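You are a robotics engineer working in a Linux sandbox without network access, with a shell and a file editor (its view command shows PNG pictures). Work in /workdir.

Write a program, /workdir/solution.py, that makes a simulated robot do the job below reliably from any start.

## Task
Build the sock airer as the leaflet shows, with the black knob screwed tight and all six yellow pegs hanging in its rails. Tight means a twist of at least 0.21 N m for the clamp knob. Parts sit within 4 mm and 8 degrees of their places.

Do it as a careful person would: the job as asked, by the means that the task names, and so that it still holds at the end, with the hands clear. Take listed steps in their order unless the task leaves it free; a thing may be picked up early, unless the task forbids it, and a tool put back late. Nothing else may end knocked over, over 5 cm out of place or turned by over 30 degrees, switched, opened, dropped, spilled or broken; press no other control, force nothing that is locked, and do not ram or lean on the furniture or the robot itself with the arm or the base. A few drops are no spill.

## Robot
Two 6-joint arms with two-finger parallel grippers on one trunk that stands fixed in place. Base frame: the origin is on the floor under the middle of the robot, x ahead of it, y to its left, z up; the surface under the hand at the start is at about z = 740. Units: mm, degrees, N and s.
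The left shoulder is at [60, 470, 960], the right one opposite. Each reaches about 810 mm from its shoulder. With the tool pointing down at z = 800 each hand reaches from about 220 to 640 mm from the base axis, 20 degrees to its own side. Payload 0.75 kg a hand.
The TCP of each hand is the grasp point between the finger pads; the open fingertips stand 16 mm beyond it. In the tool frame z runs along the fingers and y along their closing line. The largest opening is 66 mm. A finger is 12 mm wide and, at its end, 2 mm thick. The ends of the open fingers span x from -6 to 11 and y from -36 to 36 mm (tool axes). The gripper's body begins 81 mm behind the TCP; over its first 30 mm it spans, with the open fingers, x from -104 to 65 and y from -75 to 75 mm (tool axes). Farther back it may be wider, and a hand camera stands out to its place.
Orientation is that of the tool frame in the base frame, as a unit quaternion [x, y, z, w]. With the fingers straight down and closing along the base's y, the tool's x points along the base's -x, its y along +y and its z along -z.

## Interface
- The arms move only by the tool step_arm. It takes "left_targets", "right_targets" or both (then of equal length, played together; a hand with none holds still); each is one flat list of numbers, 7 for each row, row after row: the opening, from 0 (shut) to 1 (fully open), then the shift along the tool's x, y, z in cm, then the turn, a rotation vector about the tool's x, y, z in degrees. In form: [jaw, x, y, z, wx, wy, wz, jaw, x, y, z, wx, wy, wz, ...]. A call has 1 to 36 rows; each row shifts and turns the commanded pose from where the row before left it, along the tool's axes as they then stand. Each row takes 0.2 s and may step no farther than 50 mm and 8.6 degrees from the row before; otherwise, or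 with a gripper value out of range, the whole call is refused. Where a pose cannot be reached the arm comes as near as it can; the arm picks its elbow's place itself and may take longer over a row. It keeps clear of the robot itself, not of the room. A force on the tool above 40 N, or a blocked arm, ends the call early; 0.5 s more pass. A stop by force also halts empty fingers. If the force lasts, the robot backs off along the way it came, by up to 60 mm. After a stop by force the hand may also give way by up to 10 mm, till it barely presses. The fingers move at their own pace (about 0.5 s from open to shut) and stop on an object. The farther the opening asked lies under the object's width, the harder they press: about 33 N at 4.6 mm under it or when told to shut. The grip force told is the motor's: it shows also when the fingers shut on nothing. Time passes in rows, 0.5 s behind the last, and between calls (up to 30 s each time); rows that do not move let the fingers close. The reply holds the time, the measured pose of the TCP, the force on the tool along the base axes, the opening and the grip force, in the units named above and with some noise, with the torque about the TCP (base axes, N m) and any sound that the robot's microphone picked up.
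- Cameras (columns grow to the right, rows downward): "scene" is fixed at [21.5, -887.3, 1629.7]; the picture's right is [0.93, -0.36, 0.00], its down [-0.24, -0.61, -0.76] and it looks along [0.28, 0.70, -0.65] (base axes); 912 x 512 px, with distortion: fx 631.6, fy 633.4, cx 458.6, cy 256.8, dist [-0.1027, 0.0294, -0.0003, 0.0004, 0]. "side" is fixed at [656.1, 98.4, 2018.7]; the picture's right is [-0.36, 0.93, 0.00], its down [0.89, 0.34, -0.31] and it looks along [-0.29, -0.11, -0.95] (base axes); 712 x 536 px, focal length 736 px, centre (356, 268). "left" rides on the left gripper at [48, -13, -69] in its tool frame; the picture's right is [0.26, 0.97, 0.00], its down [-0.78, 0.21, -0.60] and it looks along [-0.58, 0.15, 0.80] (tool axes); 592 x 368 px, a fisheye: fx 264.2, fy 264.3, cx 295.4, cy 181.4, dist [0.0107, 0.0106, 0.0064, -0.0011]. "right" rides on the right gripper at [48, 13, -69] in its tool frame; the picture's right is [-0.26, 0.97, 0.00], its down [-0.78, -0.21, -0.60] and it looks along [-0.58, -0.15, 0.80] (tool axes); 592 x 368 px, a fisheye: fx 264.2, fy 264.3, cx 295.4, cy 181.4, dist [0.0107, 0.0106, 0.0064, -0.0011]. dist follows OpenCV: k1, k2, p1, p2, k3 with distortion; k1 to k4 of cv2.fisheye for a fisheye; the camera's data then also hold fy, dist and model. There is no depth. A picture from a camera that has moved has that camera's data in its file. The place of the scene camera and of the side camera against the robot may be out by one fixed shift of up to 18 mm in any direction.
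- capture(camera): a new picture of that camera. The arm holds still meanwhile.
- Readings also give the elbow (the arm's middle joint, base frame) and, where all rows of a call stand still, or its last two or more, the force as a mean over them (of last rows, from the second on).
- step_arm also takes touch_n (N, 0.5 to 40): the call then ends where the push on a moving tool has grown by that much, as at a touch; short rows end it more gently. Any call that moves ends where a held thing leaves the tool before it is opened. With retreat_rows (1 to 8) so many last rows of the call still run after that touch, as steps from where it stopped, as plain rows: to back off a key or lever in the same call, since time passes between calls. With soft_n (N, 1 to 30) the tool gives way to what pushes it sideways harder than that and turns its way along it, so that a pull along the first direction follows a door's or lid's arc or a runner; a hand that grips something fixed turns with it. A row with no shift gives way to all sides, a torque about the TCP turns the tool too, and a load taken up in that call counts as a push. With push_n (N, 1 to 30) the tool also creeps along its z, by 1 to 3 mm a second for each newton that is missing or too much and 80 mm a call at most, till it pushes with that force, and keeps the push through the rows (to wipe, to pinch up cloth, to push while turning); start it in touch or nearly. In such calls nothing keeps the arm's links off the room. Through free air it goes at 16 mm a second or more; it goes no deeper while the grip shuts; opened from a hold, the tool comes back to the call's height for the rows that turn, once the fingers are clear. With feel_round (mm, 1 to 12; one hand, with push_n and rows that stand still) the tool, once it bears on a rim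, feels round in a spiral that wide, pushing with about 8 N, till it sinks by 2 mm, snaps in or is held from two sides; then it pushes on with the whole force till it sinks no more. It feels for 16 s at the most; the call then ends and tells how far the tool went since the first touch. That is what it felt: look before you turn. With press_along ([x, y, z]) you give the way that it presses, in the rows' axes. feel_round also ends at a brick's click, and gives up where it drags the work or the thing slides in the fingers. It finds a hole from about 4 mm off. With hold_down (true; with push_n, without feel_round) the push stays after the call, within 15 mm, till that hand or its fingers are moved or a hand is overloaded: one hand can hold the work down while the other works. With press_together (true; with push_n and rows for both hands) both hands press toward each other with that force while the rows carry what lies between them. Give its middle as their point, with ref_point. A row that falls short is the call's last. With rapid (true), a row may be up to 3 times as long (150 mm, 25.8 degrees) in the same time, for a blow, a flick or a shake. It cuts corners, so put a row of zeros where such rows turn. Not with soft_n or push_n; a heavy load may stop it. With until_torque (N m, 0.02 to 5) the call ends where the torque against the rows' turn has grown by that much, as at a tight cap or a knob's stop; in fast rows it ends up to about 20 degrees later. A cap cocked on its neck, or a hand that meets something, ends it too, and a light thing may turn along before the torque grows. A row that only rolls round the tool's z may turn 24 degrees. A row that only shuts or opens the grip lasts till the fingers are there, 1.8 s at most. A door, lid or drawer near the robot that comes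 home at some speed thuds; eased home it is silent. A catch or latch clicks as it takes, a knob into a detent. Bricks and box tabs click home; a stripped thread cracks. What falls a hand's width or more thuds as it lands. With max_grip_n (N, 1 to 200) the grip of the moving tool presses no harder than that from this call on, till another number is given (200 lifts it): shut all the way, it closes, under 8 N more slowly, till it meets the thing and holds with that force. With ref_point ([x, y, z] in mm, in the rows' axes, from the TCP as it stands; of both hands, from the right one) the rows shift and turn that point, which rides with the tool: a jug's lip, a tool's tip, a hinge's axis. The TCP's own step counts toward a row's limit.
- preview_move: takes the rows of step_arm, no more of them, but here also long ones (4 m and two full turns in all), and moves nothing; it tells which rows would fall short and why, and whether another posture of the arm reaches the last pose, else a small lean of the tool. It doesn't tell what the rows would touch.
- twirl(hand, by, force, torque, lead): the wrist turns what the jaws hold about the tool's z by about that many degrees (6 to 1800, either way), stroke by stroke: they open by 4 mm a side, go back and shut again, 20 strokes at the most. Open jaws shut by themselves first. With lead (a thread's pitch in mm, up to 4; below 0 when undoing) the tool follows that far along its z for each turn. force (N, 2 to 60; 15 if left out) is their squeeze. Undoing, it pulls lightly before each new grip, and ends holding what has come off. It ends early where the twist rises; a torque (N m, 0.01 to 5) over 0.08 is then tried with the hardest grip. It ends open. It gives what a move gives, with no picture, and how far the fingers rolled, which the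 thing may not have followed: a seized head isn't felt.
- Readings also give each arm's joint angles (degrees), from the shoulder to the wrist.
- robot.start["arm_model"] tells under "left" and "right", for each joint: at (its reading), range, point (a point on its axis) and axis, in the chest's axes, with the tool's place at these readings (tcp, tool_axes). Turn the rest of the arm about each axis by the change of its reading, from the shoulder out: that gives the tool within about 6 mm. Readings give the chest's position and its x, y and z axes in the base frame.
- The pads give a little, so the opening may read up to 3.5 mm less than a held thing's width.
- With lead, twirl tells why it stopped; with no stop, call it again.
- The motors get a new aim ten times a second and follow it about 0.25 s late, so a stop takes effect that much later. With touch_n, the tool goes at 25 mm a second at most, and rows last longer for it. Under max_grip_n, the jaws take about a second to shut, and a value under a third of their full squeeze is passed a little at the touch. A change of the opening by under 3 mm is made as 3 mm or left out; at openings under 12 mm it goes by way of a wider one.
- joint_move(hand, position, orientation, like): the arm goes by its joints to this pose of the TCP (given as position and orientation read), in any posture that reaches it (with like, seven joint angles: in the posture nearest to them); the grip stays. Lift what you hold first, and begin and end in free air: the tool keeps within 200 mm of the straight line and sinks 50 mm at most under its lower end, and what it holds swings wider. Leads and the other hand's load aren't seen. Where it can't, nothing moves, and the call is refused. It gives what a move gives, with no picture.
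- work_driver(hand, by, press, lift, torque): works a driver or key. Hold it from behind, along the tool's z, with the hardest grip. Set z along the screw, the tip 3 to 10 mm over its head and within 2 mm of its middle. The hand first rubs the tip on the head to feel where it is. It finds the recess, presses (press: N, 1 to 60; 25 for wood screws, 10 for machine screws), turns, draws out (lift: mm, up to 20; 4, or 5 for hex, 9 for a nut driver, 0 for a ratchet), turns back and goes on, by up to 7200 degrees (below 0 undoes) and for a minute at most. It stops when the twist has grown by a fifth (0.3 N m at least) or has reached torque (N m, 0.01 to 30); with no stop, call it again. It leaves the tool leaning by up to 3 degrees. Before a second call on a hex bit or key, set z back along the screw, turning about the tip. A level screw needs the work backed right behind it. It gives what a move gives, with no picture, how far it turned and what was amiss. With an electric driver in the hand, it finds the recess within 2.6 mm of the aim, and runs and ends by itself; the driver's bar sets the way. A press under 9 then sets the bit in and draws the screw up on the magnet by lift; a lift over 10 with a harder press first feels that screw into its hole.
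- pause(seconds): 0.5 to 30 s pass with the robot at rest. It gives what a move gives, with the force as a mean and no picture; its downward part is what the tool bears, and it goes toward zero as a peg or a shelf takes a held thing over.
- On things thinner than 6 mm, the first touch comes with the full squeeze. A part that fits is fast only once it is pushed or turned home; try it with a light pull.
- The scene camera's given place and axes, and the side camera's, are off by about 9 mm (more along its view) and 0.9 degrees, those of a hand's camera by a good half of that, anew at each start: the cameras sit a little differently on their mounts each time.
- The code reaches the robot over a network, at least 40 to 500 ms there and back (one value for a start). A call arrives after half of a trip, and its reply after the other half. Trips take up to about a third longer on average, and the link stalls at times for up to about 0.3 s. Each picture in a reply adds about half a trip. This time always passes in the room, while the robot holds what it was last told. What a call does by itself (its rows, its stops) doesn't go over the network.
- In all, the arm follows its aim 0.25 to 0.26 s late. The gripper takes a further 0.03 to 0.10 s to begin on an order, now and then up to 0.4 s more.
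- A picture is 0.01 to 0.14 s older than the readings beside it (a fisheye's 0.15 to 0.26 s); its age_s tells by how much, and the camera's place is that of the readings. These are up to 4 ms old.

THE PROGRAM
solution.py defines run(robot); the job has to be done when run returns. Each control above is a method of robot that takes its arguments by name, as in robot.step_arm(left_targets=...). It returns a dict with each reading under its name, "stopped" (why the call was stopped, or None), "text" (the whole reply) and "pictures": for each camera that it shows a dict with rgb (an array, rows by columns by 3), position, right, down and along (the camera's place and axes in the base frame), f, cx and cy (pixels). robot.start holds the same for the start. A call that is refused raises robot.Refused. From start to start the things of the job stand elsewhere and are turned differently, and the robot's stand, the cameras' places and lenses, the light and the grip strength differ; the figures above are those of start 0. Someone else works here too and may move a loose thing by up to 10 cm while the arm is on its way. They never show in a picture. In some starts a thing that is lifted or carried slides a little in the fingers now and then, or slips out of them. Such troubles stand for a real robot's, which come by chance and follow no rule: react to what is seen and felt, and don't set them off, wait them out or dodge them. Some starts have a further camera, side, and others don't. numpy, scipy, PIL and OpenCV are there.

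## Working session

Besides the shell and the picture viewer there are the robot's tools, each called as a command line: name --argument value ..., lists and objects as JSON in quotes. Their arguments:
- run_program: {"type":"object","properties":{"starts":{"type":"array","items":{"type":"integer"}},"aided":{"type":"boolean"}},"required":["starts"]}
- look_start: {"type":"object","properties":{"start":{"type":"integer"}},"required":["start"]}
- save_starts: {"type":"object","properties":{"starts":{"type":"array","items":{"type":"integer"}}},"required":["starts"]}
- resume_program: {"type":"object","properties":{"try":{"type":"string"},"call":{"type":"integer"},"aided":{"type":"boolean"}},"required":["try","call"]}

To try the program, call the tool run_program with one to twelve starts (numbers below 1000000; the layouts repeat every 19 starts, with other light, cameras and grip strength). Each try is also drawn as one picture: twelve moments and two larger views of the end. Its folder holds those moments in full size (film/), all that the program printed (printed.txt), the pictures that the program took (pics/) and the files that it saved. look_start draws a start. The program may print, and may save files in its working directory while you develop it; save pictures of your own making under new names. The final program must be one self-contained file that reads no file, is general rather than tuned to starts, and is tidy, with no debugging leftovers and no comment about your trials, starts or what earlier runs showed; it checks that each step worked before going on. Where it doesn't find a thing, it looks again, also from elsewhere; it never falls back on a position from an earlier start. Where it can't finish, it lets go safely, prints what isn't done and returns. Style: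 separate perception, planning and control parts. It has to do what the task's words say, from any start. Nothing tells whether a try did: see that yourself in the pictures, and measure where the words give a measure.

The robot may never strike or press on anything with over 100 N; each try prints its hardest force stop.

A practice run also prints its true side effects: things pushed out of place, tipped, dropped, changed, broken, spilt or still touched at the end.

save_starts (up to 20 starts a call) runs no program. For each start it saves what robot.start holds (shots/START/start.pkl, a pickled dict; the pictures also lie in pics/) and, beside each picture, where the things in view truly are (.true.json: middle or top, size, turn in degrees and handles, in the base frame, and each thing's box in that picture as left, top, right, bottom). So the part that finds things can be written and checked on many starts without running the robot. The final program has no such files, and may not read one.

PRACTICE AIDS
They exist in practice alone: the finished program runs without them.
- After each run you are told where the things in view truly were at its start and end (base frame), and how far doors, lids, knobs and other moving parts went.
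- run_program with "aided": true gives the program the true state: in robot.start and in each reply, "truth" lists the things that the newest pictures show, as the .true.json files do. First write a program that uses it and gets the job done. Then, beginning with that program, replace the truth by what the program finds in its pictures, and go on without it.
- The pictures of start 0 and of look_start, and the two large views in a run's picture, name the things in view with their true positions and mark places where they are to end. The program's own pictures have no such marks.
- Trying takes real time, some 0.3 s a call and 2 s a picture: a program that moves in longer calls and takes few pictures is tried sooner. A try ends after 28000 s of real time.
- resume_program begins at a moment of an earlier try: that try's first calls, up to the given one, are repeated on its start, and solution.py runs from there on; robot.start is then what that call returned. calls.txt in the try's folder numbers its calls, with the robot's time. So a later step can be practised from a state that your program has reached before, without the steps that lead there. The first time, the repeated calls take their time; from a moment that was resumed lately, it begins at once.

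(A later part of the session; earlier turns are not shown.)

```bash
cd /workdir; ls; wc -l src/*
```

```text
__pycache__
all.py
dev
mont.py
pics
runs
shots
solution.py
src
start0
view
   174 src/a_geometry.py
   306 src/b_models.py
   290 src/c_vision.py
   385 src/d_finding.py
   180 src/d_watching.py
   168 src/e_planning.py
   158 src/e_world.py
   261 src/f_grasps.py
   187 src/g_control.py
   195 src/h_skills.py
   246 src/i_seating.py
   281 src/j_job.py
  2831 total
```

```bash
cd /workdir; cat src/j_job.py
```

```text
# ======================================================================================
# The job
# ======================================================================================

# Joint angles of the left arm and openings with which its camera sees the whole table; the right arm mirrors them.
SURVEY = [([-60, 0, 100, 5, 76, -53], 33), ([-56, 28, 62, 20, 75, -100], 66), ([-37, 41, 39, -14, 86, -135], 66),
          ([-29, 36, 45, 0, 86, -2], 12), ([-32, 35, 48, 11, 86, 134], 33), ([-11, 35, 46, 2, 99, 67], 66),
          ([15, 7, 90, -13, 90, 116], 50), ([-20, -21, 122, 11, 88, 51], 66)]
MOST_TROUBLES, MOST_REPEATS, MOST_STEPS = 14, 5, 160


class Job:
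    """Decides what to do next from what is known, and does it."""

    def __init__(self, robot):
        self.arms = {side: Arm(robot, side) for side in SIDES}
        self.models = {side: arm.model for side, arm in self.arms.items()}
        self.world, self.refusal = None, robot.Refused
        self.seatings, self.relays = {}, collections.Counter()
        self.is_known = False

    def go(self, arm, joints):
        """Moves an empty hand; before anything is known of the table, it stays high over it."""
        if self.world:
            travel_to(arm, self.world, joints)
        else:
            unhindered(arm.follow([joints], learn=False))

    def sweep(self):
        """Pictures of the whole table from both hands."""
        views = []
        self.go(self.arms["right"], mirrored(PARKED, "right"))
        for side, arm in self.arms.items():
            for joints, opening in SURVEY[::1 if side == "left" else -1]:
                joints = mirrored(joints, side)
                if not self.world or Body(arm.model, opening).clearance(self.world.obstacles(), joints) > 12:
                    arm.jaw = opening / 66
                    self.go(arm, joints)
                    views.append(arm.look())
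            self.go(arm, mirrored(PARKED, side))
        return views

    def close_ups(self, points):
        """Pictures of places on the table from several sides."""
        views = []
        for point in points:
            for side, joints in places_to_look_from(self.models, point, self.world.obstacles()):
                arm = self.arm_for(side)
                arm.jaw = 1.0
                travel_to(arm, self.world, joints)
                views.append(arm.look())
        return views

    def take_stock(self):
        """Finds out where everything is. What is not found is looked for again from close by."""
        views = self.sweep()
        if self.world is None:
            calibrate(views)
            self.world = World([], None)
        world = self.world
        survey(views, world)
        if world.missing(KIT):
            points = sorted(world.ground.strangers(), key=lambda point: abs(point[1]))[:len(world.missing(KIT)) + 1]
            survey(views + self.close_ups(points + [part.middle() for part in stack_of(world.tower)[-1:]]), world)
        self.seatings.clear()

    def arm_for(self, side):
        """One arm, once the other is out of the way."""
        for other, arm in self.arms.items():
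            if other != side:
                park(arm, self.world)
        return self.arms[side]

    def relay(self, move):
        arm = self.arm_for(move.side)
        pick(arm, self.world, move.thing, move.grasp)
        put_down(arm, self.world, move.goal)

    def slide(self, move):
        slide_base(self.arm_for(move.side), self.world, move.thing, move.grasp, move.goal)

    def seat(self, move):
        arm = self.arm_for(move.side)
        pick(arm, self.world, move.thing, move.grasp)
        insert(arm, self.world, move.goal)

    def seating(self, index):
        """The cost of seating a part once its turn has come, for each arm and grasp."""
        if index not in self.seatings:
            self.seatings[index] = seating_costs(self.models, self.world.seats(index), self.world.foreseen(index)).min(0)
        return self.seatings[index]

    def relay_for(self, thing, index):
        """The best move of a loose part to a place where it hinders nothing and is handy when its turn comes."""
        world = self.world
        way = [] if world.tower else way_of_base(world.loose("base")[0].pose, world.site)[::2]
        later = world.overhead(index).plus(*world.loose(), *[Thing("base", pose) for pose in way])
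        move = best_relay(self.models, thing, self.seating(index), world.obstacles(), later)
        TRACE("relay for", thing.kind, index, thing.middle()[:2], move.cost, move.side, move.goal[:2, 3] if move.side else None)
        return move

    def pairs(self, kind):
        """For the loose parts of a kind: the cost of seating each without a relay, the part, and its number."""
        world, indices = self.world, self.world.open_places(kind)
        pairs = pair_up(self.models, world.loose(kind), [self.seating(index) for index in indices], world.overhead(indices[0]))
        return [(cost, thing, indices[k]) for cost, thing, k in pairs]

    def set_aside(self, thing, depth=0):
        move = self.relay_for(thing, next(index for _, other, index in self.pairs(thing.kind) if other is thing))
        if np.isfinite(move.cost):
            self.relay(move)
        else:
            self.free(thing, lambda obstacles: taking_costs(self.models, thing, obstacles).min(), depth)

    def free(self, thing, cost_among, depth=0):
        """Moves away the loose part that most hinders the handling of a thing, or else plans a skewed grip."""
        obstacles = self.world.obstacles()
        near = sorted((other for other in self.world.loose() if other is not thing and other.kind != "base"),
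                      key=lambda other: other.distance(thing.middle()[None])[0])[:4]
        costs = [cost_among(obstacles.without(other)) for other in near]
        TRACE("free", thing.kind, [t.kind for t in near], np.array(costs))
        if np.isfinite(cost_among(obstacles)):
            near = []
        elif np.isinf(cost_among(obstacles.without(*near))):
            for thing.skew in (15, -15, 25, -25, 0):
                if thing.skew and np.isfinite(cost_among(obstacles.without(*near))):
                    return
            near = []
        if depth > 2 or not near:
            if self.world.daring < 9:
                self.world.daring += 3
                raise Rethink("there is little room")
            raise Trouble(f"no way to take the {thing.kind}")
        self.set_aside(near[int(np.argmin(costs))], depth + 1)

    def choose_site(self):
        world, base = self.world, self.world.loose("base")[0]
        loose = [thing for thing in world.loose() if thing is not base]
        fixed = world.obstacles().without(*world.loose())
        for site in rank_sites(self.models, base, loose, fixed)[:60:3]:
            if np.isfinite(best_slide(self.models, base, site, fixed).cost):
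                return site
        raise Trouble("no room to build")

    def place_base(self):
        """One step toward having the base where both arms can work on it."""
        world, base = self.world, self.world.loose("base")[0]
        if world.site is None:
            world.site = self.choose_site()
            TRACE("site", base.pose[:2, 3], world.site[:2, 3], heading(world.site[:3, 0]))
        ways = base.pose @ symmetries("base")
        distances, angles = gap(world.site, ways)
        if max(distances[0], angles.min()) < 12 + 4 * max(self.relays[0] - 1, 0):
            base.pose = ways[angles.argmin()]
            world.tower[0] = base
            self.seatings.clear()
            return
        way = way_of_base(base.pose, world.site)[:, :2, 3]
        blockers = [thing for thing in world.loose() if thing is not base and lies_in_way(thing, way)]
        if blockers:
            return self.set_aside(min(blockers, key=lambda thing: taking_costs(self.models, thing, world.obstacles()).min()))
        move = best_slide(self.models, base, world.site, world.obstacles())
        TRACE("slide", move.cost, move.side)
        if np.isfinite(move.cost):
            self.relays[0] += 1
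            self.slide(move)
        else:
            self.free(base, lambda obstacles: best_slide(self.models, base, world.site, obstacles).cost)

    def lay_out(self):
        """Moves a small part that would be hard to get at, or to hand over, once the rails are up."""
        pairs = [pair for kind in ("peg", "knob", "disc") if self.world.loose(kind) for pair in self.pairs(kind)]
        for cost, thing, index in sorted(pairs, key=lambda pair: -pair[0]):
            if cost > self.seating(index).min() + 3 * RELAY_COST and self.relays[index] < (3 if cost < DEAD_END else 6):
                move = self.relay_for(thing, index)
                if move.cost < min(cost, DEAD_END):
                    self.relays[index] += 1
                    self.relay(move)
                    return True
        return False

    def add_part(self, kind):
        """One step toward having the next part of a kind in its seat."""
        world, models = self.world, self.models
        if KIT.index(kind) <= KIT.index("red rail") and self.lay_out():
            return
        obstacles, moves = world.obstacles(), []
        for _, thing, index in self.pairs(kind):
            seats = world.seats(index)
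            costs = seating_costs(models, seats, obstacles.without(thing)) + taking_costs(models, thing, obstacles)
            moves.append((cheapest(costs, thing, seats), index))
        move, index = min(moves, key=lambda entry: entry[0].cost)
        TRACE("direct", kind, index, move.thing.middle()[:2], move.cost, move.side)
        if move.cost > self.seating(index).min() + 2 * RELAY_COST:
            relays = [(self.relay_for(other.thing, k), k) for other, k in moves if other is move or np.isinf(move.cost)]
            relay, k = min(relays, key=lambda entry: entry[0].cost)
            if relay.cost + 2 * self.relays[k] < move.cost and self.relays[k] < 8:
                self.relays[k] += 1
                return self.relay(relay)
        if np.isfinite(move.cost):
            self.seat(move)
        else:
            self.free(move.thing, lambda others: taking_costs(models, move.thing, others).min())

    def screw(self):
        costs = {side: strain(arm.model, over_knob(arm, self.world, 15), 30) for side, arm in self.arms.items()}
        screw_knob(self.arm_for(min(costs, key=costs.get)), self.world)
        self.world.is_tight = True

    def undone(self):
        """The steps of the leaflet that are still to do."""
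        world = self.world or World([], None)
        steps = [KIT[index] for index in world.open_places()]
        if not world.is_tight:
            steps.insert(len([step for step in steps if step != "peg"]), "tightening")
        return steps

    def step(self):
        step = self.undone()[0]
        if step == "tightening":
            self.screw()
        elif not self.world.loose(step):
            raise Trouble(f"the {step} is not to be seen")
        elif step == "base":
            self.place_base()
        else:
            self.add_part(step)

    def clear_hands(self):
        """Gets both hands empty and clear; one that fails three times to put its load down just opens."""
        for arm in self.arms.values() if self.world else ():
            for action in (empty_hand, empty_hand, empty_hand, drop_load, park):
                try:
                    action(arm, self.world)
                except (Trouble, self.refusal) as trouble:
                    TRACE("TROUBLE clearing", str(trouble))
                    print("Trouble:", trouble)

    def advance(self):
        """Does the next step, planning it anew as often as a close look shows things to be other than thought."""
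        for _ in range(MOST_REPEATS):
            try:
                self.step()
                self.world.daring = 0
                return
            except Rethink as news:
                TRACE("RETHINK", str(news))
                reason = str(news)
        raise Trouble(reason)

    def build(self):
        """Does step after step. After any trouble, and at the end, it frees the hands and looks over the table again."""
        troubles = []
        for _ in range(MOST_STEPS):
            CHECK(self)
            try:
                if not self.is_known:
                    self.clear_hands()
                    self.take_stock()
                    self.is_known = True
                elif self.undone():
                    self.advance()
                    self.is_known = bool(self.undone())
                else:
                    break
            except (Trouble, self.refusal) as trouble:
                print("Trouble:", trouble)
                TRACE("TROUBLE", str(trouble), [f.name for f in _tb.extract_tb(trouble.__traceback__)][2:])
                troubles.append((str(trouble), self.undone()))
                self.is_known = False
                if len(troubles) > MOST_TROUBLES or troubles.count(troubles[-1]) > MOST_REPEATS:
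                    break


def run(robot):
    job = Job(robot)
    job.build()
    job.clear_hands()
    print("Not done: " + ", ".join(job.undone()) if job.undone() else "The airer is built.")
```

```bash
cd /workdir; cat src/d_finding.py
```

```text
# ======================================================================================
# Perception: colours, calibration, and finding the things on the table
# ======================================================================================

COLOURS = ("other", "table", "clear", "plain", "black", "wood", "yellow", "red", "blue")
TABLE_BOUNDS = np.array([[180.0, -600.0], [780.0, 600.0]])
TABLE_DEPTH = 520.0
LEAFLET_WIDTH, LEAFLET_SLOPE = 420.0, 1.8
PLATFORM_FRONT, PLATFORM_TOP = 195.0, 836.0


def tints(view):
    """For each pixel: log ratios of red and of blue to green, and the log brightness."""
    logs = np.log(cv2.GaussianBlur(view.image, (0, 0), 0.9) + 8)
    return logs[..., 0] - logs[..., 1], logs[..., 2] - logs[..., 1], logs[..., 1]


def label_colours(views):
    """Gives each view a picture of colour names, judged against the table's own colour."""
    grid = np.stack(np.meshgrid(np.arange(300, 580, 8.0), np.arange(-400, 400, 8.0), [TABLE_Z]), -1).reshape(-1, 3)
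    for model in dict.fromkeys(view.model for view in views):
        own = [(view, view.cells(view.project(grid))) for view in views if view.model is model]
        ground = np.concatenate([np.stack(tints(view), -1)[cells][~view.hidden[cells]] for view, cells in own])
        table = np.percentile(ground, 35, axis=0)
        for width in (0.12, 0.08, 0.06, 0.06):
            table = np.median(ground[(np.abs(ground - table) < [width, 2.5 * width, 9]).all(1)], axis=0)
        for view, _ in own:
            red, blue, light = (part - level for part, level in zip(tints(view), table))
            rules = {"blue": (blue > 0.25) & (blue - red > 0.4),
                     "red": (red > 0.58) & (blue > -0.4),
                     "yellow": (red > 0.07) & (blue < -0.12 - 1.15 * red),
                     "wood": red > 0.21,
                     "black": (light < -0.45) & (red + 0.4 * blue > 0.075),
                     "plain": red + 0.15 * blue > 0.075,
                     "other": (red < -0.25) | (blue < -0.3),
                     "clear": red < -0.035}
            view.labels = np.select(list(rules.values()), [COLOURS.index(name) for name in rules],
                                    COLOURS.index("table")).astype(np.uint8)


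def colour_spots(view, colour, height, least, most):
    """Rays to the middles of whole patches of one colour with a fitting area (mm2)."""
    count, labels = cv2.connectedComponents((view.labels == COLOURS.index(colour)).astype(np.uint8))
    cut = labels[cv2.dilate(view.hidden.astype(np.uint8), np.ones((3, 3), np.uint8)) > 0]
    spots = []
    for label in np.setdiff1d(np.nonzero(np.bincount(labels.ravel()) > 30)[0], np.append(cut, 0)):
        rays = view.rays(np.argwhere(labels == label)[:, ::-1])
        dips = np.maximum(-(rays @ view.camera[2, :3]), 0.2)
        area = len(rays) * ((view.camera[2, 3] - TABLE_Z - height) / dips.mean() / view.focal[0]) ** 2
        if dips.mean() > 0.5 and least < area < most:
            spots.append(unit((rays / dips[:, None] ** 4).sum(0)))
    return spots


def calibrate_roughly(views):
    """First fit of the arms' errors: red, blue and yellow spots must agree between the views."""
    marks = (("red", 12, 2500, 9000), ("blue", 7, 900, 4500), ("yellow", 38, 200, 1400))
    spots = [(i, k, ray, TABLE_Z + mark[1]) for i, view in enumerate(views) for k, mark in enumerate(marks)
             for ray in colour_spots(view, *mark)]
    index, kind, rays, heights = (np.array(column) for column in zip(*spots))
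    a, b = np.nonzero(np.triu((kind[:, None] == kind) & (index[:, None] != index)))
    models = list(dict.fromkeys(view.model for view in views))

    def differences(x):
        for model, part in zip(models, x.reshape(len(models), 9)):
            model.errors[:9] = part * ARM_SPREADS[:9]
        cameras = np.array([view.model.camera(view.joints) for view in views])[index]
        ways = (cameras[:, :3, :3] @ rays[:, :, None])[..., 0]
        places = cameras[:, :2, 3] + ways[:, :2] * ((heights - cameras[:, 2, 3]) / ways[:, 2])[:, None]
        return places[a] - places[b]

    x = np.zeros(9 * len(models))
    for spread in np.geomspace(50, 4, 16):
        misfit = differences(x)
        slopes = np.stack([(differences(x + nudge) - misfit) / 0.01 for nudge in 0.01 * np.eye(len(x))], -1)
        trust = np.where(kind[a] == 2, 0.5 * (spread < 20), 1.0)
        weights = trust * np.exp(-(misfit ** 2).sum(1) / (2 * spread ** 2)) / max(spread / 2, 4) ** 2
        x -= np.linalg.solve(np.einsum("n,nij,nik->jk", weights, slopes, slopes) + np.eye(len(x)),
                             np.einsum("n,nij,ni->j", weights, slopes, misfit) + x)
    differences(x)
    for view in views:
        view.place()


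def sight_around(view, things):
    """For each pixel its colour name, and how far it lets one see: not at all where it shows one of the things."""
    return view.labels, np.where(view.hidden | view.covered_by(hull for thing in things for hull in thing.hulls()), 0, np.inf)


def sight_up_to(view, things):
    """The same, but the sight reaches up to the things, and their own colours count as the table's unless they are dark."""
    labels, ranges, light = view.labels.copy(), np.where(view.hidden, 0, np.inf), tints(view)[2]
    for thing in things:
        covered = view.covered_by(thing.hulls()) & ~view.hidden
        points = carry(view.camera, view.rays(np.argwhere(covered)[:, ::-1]))
        ranges[covered] = np.minimum(ranges[covered], meeting(view.camera[:3, 3], points, thing, 1))
        own = covered & np.isin(view.labels, [COLOURS.index(name) for name in (thing.shape.colour, "plain")])
        if own.any():
            labels[own] = np.where(light[own] < np.percentile(light[own], 70) - 0.5, COLOURS.index("black"), COLOURS.index("table"))
    return labels, ranges


class Votes:
    """For each cell of the space over the table, the share of views that see each colour there, apart from known things."""

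    def __init__(self, views, step, height, known=(), sight=sight_around):
        self.step = step
        self.origin = np.append(TABLE_BOUNDS[0], TABLE_Z + step / 2)
        axes = [np.arange(low, high, step) for low, high in zip(self.origin, [*TABLE_BOUNDS[1], TABLE_Z + height])]
        self.points = np.stack(np.meshgrid(*map(np.float32, axes), indexing="ij"), -1)
        points = self.points.reshape(-1, 3)
        votes = np.zeros((len(COLOURS), len(points)), np.float32)
        for view in views:
            labels, ranges = sight(view, known)
            for some in np.array_split(np.arange(len(points)), 40):
                local = carry(inverse(view.camera).astype(np.float32), points[some])
                cells, distances = view.cells(view.pixels(local)), length(local)
                votes[labels[cells], some] += (distances < ranges[cells]) * (350 / np.maximum(distances, 300)) ** 3
        votes /= votes.sum(0) + 0.2
        self.shares = votes.reshape(len(COLOURS), *self.points.shape[:3])

    def share(self, *colours):
        return sum(self.shares[COLOURS.index(colour)] for colour in colours)

    def signs_of(self, shape):
        """For each cell, how much speaks for its lying inside such a thing, and how much for its lying just outside."""
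        own, empty = self.share(*shape.looks()), np.minimum(self.share("table", "clear") * 2.5, 1)
        return (own, -own) if shape.colour == "clear" else (own - empty, (empty - own) / 2)

    def best_poses(self, kind, taken, count, foreign):
        """Resting poses whose inside shows the thing's colour and whose surroundings do not."""
        shape = SHAPES[kind]
        inside, outside = self.signs_of(shape)
        seeds = np.argwhere(ndimage.uniform_filter(inside[:, :, 2], 3) > 0.15)
        seeds = seeds[(seeds % (2 if shape.radius > 60 else 1) == 0).all(1)]
        for thing in [*taken, foreign] if foreign else taken:
            seeds = seeds[thing.distance(self.points[seeds[:, 0], seeds[:, 1], 2]) > 3]
        pad = int(shape.radius / self.step) + 6
        inside, outside = (np.pad(volume, ((pad, pad), (pad, pad), (0, 0))) for volume in (inside, outside))
        strides = np.array(inside.strides) // inside.itemsize
        rng = np.random.default_rng(0)
        body, halo = (rng.permutation(shape.cloud(max(3.5, shape.radius / 40), *bounds)) for bounds in ((-99, -2), (7, 13)))
        found = []
        for way, rest in enumerate(resting_poses(kind)):
            sweep = 360 / len(symmetries(kind)) if way == 0 else 360
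            poses = turn("z", np.arange(0, sweep, np.clip(250 / shape.radius, 2, 15))) @ rest
            scores = np.zeros((len(poses), len(seeds)))
            for volume, cloud in ((inside, body), (outside, halo)):
                heights = carry(rest, cloud)[:, 2] - TABLE_Z
                cloud = cloud[(heights > 1) & (heights < self.step * volume.shape[2] - 1)][:90]
                for score, cells in zip(scores, np.round((carry(poses, cloud) - self.origin * Z) / self.step).astype(int)):
                    score += volume.ravel()[((seeds + pad) @ strides[:2])[:, None] + cells @ strides].mean(1)
            best = scores.argmax(0)
            found += [(score - 0.05 * (way > 0), way, seed, poses[k]) for score, seed, k in zip(scores.max(0), seeds, best)]
        chosen = []
        for score, way, seed, pose in sorted(found, key=lambda entry: -entry[0]):
            if len(chosen) == count or score < 0.25:
                break
            if all(way != other or length(seed - place) * self.step > 22 for _, other, place, _ in chosen):
                chosen.append((score, way, seed, shift(*self.points[seed[0], seed[1], 0, :2]) @ pose))
        return [(score, pose) for score, _, _, pose in chosen]

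    def poses_askew(self, kind, known, foreign, count):
        """The same for a thing that lies on or against others: the best of many random poses are shaken toward a better score."""
        def at(volume, points):
            return ndimage.map_coordinates(volume, ((points - self.origin) / self.step).T, order=1, mode="nearest")

        def score(poses):
            points = carry(poses, body)
            floating, sunk = at(gaps, points).min(0) - 7, TABLE_Z + 2 - points[..., 2].min(1)
            return (at(inside, points) + at(outside, carry(poses, halo))).mean(0) - np.maximum(np.maximum(floating, sunk), 0) / 20

        shape, rng = SHAPES[kind], np.random.default_rng(0)
        inside, outside = self.signs_of(shape)
        gaps = functools.reduce(np.minimum, (thing.distance(self.points) for thing in known), self.points[..., 2] - TABLE_Z)
        inside = np.where(gaps < -1, -1, np.where(foreign.is_open[foreign.cells(self.points)].T, inside, np.minimum(inside, -0.3)))
        seeds = self.points[(ndimage.uniform_filter(inside, 2) > 0.3) & (gaps > 3)]
        if not len(seeds):
            return []
        body, halo = (rng.permutation(shape.cloud(2.5, *bounds))[:70] - shape.middle for bounds in ((-99, -2.5), (5, 9)))
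        poses = pose_of(Rotation.random(40000, rng).as_matrix(), rng.choice(seeds, 40000)) @ shift(*-rng.choice(body, 40000).T)
        poses = poses[np.argsort(-score(poses))]
        poses = poses[np.sort(np.unique(poses[:, :3, 3] // 6, axis=0, return_index=True)[1])[:400]]
        scores = score(poses)
        for spread in np.geomspace(6, 0.7, 150):
            shaken = poses @ from_twist(rng.normal(size=(len(poses), 6)) * spread * np.repeat([0.6, 35 / shape.radius], 3))
            fresh = score(shaken)
            poses, scores = np.where((fresh > scores)[:, None, None], shaken, poses), np.maximum(fresh, scores)
        chosen = []
        while len(chosen) < count and scores.max() > 0.2:
            k = scores.argmax()
            chosen.append((scores[k], poses[k] @ shift(*-shape.middle)))
            distances, angles = gap(poses[k], poses)
            scores[(distances < 12) & ((angles < 20) | (kind == "knob"))] = -1
        return chosen


def best_views(views, thing, count, screens=()):
    """The views that show most of the thing."""
    seen = [EdgeSamples.of(view, thing, screens).worth.sum() for view in views]
    return [views[k] for k in np.argsort(seen)[::-1][:count]]


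def see_notch(views, rail, others):
    """Turns a rail over if its notch fits the pictures better that way."""
    def support(pose):
        detail = Thing(rail.kind, pose).around(rail.middle(), 22)
        slack = freedom(detail, shift(*rail.middle()), [0.7, 0.7, 0.2, 0, 0, 0.3])
        return adjust(views, {detail: slack}, (2, 1.5, 1), screens=others, view_spreads=STILL)[detail]

    views = best_views(views, rail.around(rail.middle(), 22), 4, others)
    if support(rail.turned_over()) > support(rail.pose) + 0.03:
        rail.pose = rail.turned_over()


def see_hole(views, knob, others):
    """Turns the knob over if the pictures show the dark spot of its hole on its top, or none on its foot."""
    spots, evidence = np.append([[0, 0, 0]], 8.5 * ROUND[::3, :3, 0], 0), 0
    for pose, sign in ((knob.pose, -1), (knob.turned_over(), 1)):
        points, darkness = carry(pose, spots), []
        for view in views:
            eye, cells = view.camera[:3, 3], view.cells(view.project(points))
            is_hidden = view.hidden[cells].any() or any(blocked(eye, points, other, 1).any() for other in others if other is not knob)
            if unit(points[0] - eye) @ pose[:3, 2] > 0.5 and length(points[0] - eye) < 450 and not is_hidden:
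                middle, *around = view.image[cells].mean(1) + 5
                darkness.append(np.log(np.percentile(around, 25) / middle))
        TRACE("hole", sign, np.array(darkness))
        evidence += sign * (np.median(darkness) - 0.16) if darkness else 0
    if evidence > 0:
        knob.pose = knob.turned_over()


def see_way_up(views, thing, others):
    if "rail" in thing.kind:
        see_notch(views, thing, others)
    if thing.kind == "knob":
        see_hole(views, thing, others)


def fit_resting(views, thing, others):
    """Fits a thing that lies on the table, tries its other ways to stand, and returns the support."""
    tries = []
    schedule = (7, 5, 4, 3, 2, 1.5, 1) if thing.kind == "cover" else (3, 2, 1.5, 1)
    for pose in look_alikes(thing):
        trial = Thing(thing.kind, pose)
        support = adjust(views, {trial: lying_freedom(trial, 5, 12)}, schedule, screens=others, view_spreads=STILL)
        tries.append((support[trial] - 0.04 * (1 - trial.pose[2, 2]), trial.pose))
    support, thing.pose = max(tries, key=lambda entry: entry[0])
    see_way_up(views, thing, others)
    return support


def look_alikes(thing):
    """Poses that colours alone cannot tell from the thing's own."""
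    if thing.kind == "base":
        return thing.pose @ turn("z", [0, 30, 60])
    if thing.kind == "knob":
        upright, lying = resting_poses("knob")
        return shift(*thing.middle()[:2]) @ np.array([upright, *turn("z", np.arange(0, 180, 30)) @ lying])
    axis = {"peg": 2, "white rail": 0, "red rail": 0}.get(thing.kind)
    if axis is None:
        return [thing.pose]
    if abs(thing.pose[2, axis]) > 0.9:
        return shift(*thing.middle()) @ turn("z", np.arange(0, 180, 30)) @ shift(*-thing.middle()) @ thing.pose
    return [shift(*thing.middle()[:2]) @ turn("z", heading(thing.pose[:3, axis]) - heading(rest[:3, axis])) @ rest
            for rest in resting_poses(thing.kind) if abs(rest[2, axis]) < 0.9]


def overlaps(a, b):
    return (b.distance(carry(a.pose, a.shape.cloud(max(4.0, a.shape.radius / 20), -99, -1))) < -5).any()


def find_things(views, kinds, known, ignored=(), foreign=None):
    """Finds things of the given kinds (one for each mention) beside those already known, and off the `foreign` ground."""
    if not kinds:
        return []
    votes = Votes(views, 4.0, 108, ignored)
    found = []
    for kind in [kind for kind in SEARCH_ORDER if kind in kinds]:
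        wanted, rated = kinds.count(kind), []
        others = known + found
        candidates = votes.best_poses(kind, others, wanted + 3, foreign)
        if kind == "post":
            candidates = [(1.2, block.pose @ shift(z=6)) for block in others if block.kind == "post block"] + candidates
        for score, pose in candidates:
            if score > min(candidates[:wanted], key=lambda entry: entry[0])[0] - 0.25:
                thing = Thing(kind, pose)
                thing.support = fit_resting(best_views(views, thing, 6), thing, others)
                rated.append((score + 1.5 * thing.support, thing))
        TRACE("candidates", kind, [(r[1].middle()[:2].round().tolist(), round(float(r[0]), 2), round(float(r[1].support), 2)) for r in rated])
        for _, thing in sorted(rated, key=lambda entry: -entry[0]):
            rivals = [other for other in known + found if (kind, other.kind) != ("post", "post block")]
            if wanted and thing.support > (0.15 if kind == "cover" else 0.38) and not any(overlaps(thing, other) for other in rivals):
                found.append(thing)
                wanted -= 1
    return found


def fit_askew(views, thing, others):
    """Fits a thing that may lie in any attitude, and settles which way up it is."""
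    def slack(fitted):
        return freedom(fitted, shift(*fitted.middle()), [3, 3, 3, 10, 10, 10])

    thing.is_askew, views, to_middle = True, best_views(views, thing, 6, others), shift(*thing.shape.middle)
    if thing.kind == "knob":
        attitudes = shift(*thing.middle()) @ np.array([np.eye(4), *turn("z", np.arange(0, 180, 30)) @ ON_SIDE])
    else:
        attitudes = thing.pose @ to_middle @ turn("x" if "rail" in thing.kind else "z", [0, 30, 60, 90])
    thing.support = best_fit(views, thing, attitudes @ inverse(to_middle), slack, others, NARROW)
    if thing.kind in ("hub", "disc", "knob") and thing.pose[2, 2] < 0:
        thing.pose = thing.turned_over()
    see_way_up(views, thing, others)
    return thing


def find_fallen(views, kind, known, foreign):
    """The best fit for a part that has come to lie on or against other things; None if there is none."""
    candidates = Votes(views, 4.0, 160, known, sight_up_to).poses_askew(kind, known, foreign, 10)
    rated = [(score, fit_askew(views, Thing(kind, pose), known)) for score, pose in candidates]
    TRACE("fallen", kind, [(t.middle().round().tolist(), round(float(s), 2), round(float(t.support), 2)) for s, t in rated])
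    rated = [(score + 1.5 * thing.support, thing) for score, thing in rated if thing.support > 0.45]
    return max(rated, key=lambda entry: entry[0], default=(0, None))[1]


SEARCH_ORDER = ("base", "hub", "disc", "red rail", "white rail", "peg block", "post block", "post", "peg", "knob", "cover")
FURNISHINGS = ["peg block", "post block", "cover"]


def calibrate(views):
    """Finds both arms' errors from the survey's pictures."""
    adjust(views, {}, (7, 6, 5, 4, 3, 2, 1, 1), calibrate=True)
    label_colours(views)
    calibrate_roughly(views)
    marks = find_things(views, ["base", "hub", "disc", "red rail", "white rail", "peg block", "post block"], [])
    adjust(views, {thing: lying_freedom(thing, 20, 5) for thing in marks}, (4, 3, 2.5, 2, 1.5, 1, 1), calibrate=True)


class Ground:
    """The table's outline and the heights of whatever stands on it apart from the known things."""

    def __init__(self, views, known):
        votes = Votes(views, 6.0, 280, known)
        self.step, self.origin = votes.step, votes.origin[:2]
        bare = votes.share("table", "clear")
        top = cv2.morphologyEx((bare[:, :, 0] > 0.6).astype(np.uint8), cv2.MORPH_OPEN, np.ones((5, 5), np.uint8))
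        self.table = cv2.fillConvexPoly(np.zeros_like(top), cv2.convexHull(cv2.findNonZero(top)), 1) > 0
        filled = bare < 0.12
        self.is_open = self.table[..., None] & ~ndimage.binary_dilation(filled & (votes.share(*COLOURS) > 0.6))
        foot = filled[:, :, 1] & (votes.share(*COLOURS)[:, :, 1] > 0.6) & ndimage.binary_erosion(self.table, iterations=3, border_value=1)
        foot = ndimage.binary_dilation(ndimage.binary_opening(foot, np.ones((2, 2))))
        filled = ndimage.binary_dilation(filled, np.ones((3, 3, 1)))
        self.heights = foot * np.cumprod(filled[:, :, 1:], axis=2).sum(2) * self.step + foot * self.step
        self.wall = self.origin[0] + self.step * np.nonzero(self.table.any(1))[0][0] + TABLE_DEPTH
        self.fill_in()

    def fill_in(self):
        """Thin things are thicker than they seem, and what is as wide as a leaflet slopes back like one."""
        labels, count = ndimage.label(self.heights)
        for label in range(1, count + 1):
            patch = labels == label
            if patch.sum() * self.step ** 2 < 900:
                self.heights[ndimage.binary_dilation(patch)] = self.heights[patch].max()
            if patch.any(0).sum() * self.step > LEAFLET_WIDTH / 2:
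                depth = np.cumsum(np.cumsum(patch, axis=0) > 0, axis=0) * self.step
                self.heights = np.where(depth > 0, np.minimum(depth * LEAFLET_SLOPE, 280), self.heights)
        solid = self.heights[..., None] > np.arange(60) * self.step
        self.free = (ndimage.distance_transform_edt(~solid, self.step) - self.step / 2).astype(np.float32)

    def strangers(self):
        """The middles of the small things that were not recognised."""
        labels, count = ndimage.label(self.heights)
        patches = [np.argwhere(labels == label) for label in range(1, count + 1)]
        return [np.append(self.origin + self.step * cells.mean(0), TABLE_Z + 20) for cells in patches if len(cells) * self.step ** 2 < 9000]

    def cells(self, points):
        cells = (points - [*(self.origin - self.step / 2), TABLE_Z]) / self.step
        return tuple(np.clip(cells, 0, np.array(self.free.shape) - 1).astype(int).T)

    def distance(self, points):
        """Distance of points from the table, the robot's platform, the wall and the unknown things."""
        x, _, z = points.T
        platform = np.hypot(np.maximum(x - PLATFORM_FRONT, 0), np.maximum(z - PLATFORM_TOP, 0))
        return np.minimum(np.minimum(self.free[self.cells(points)], z - TABLE_Z + 1), np.minimum(platform, self.wall - x))
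```

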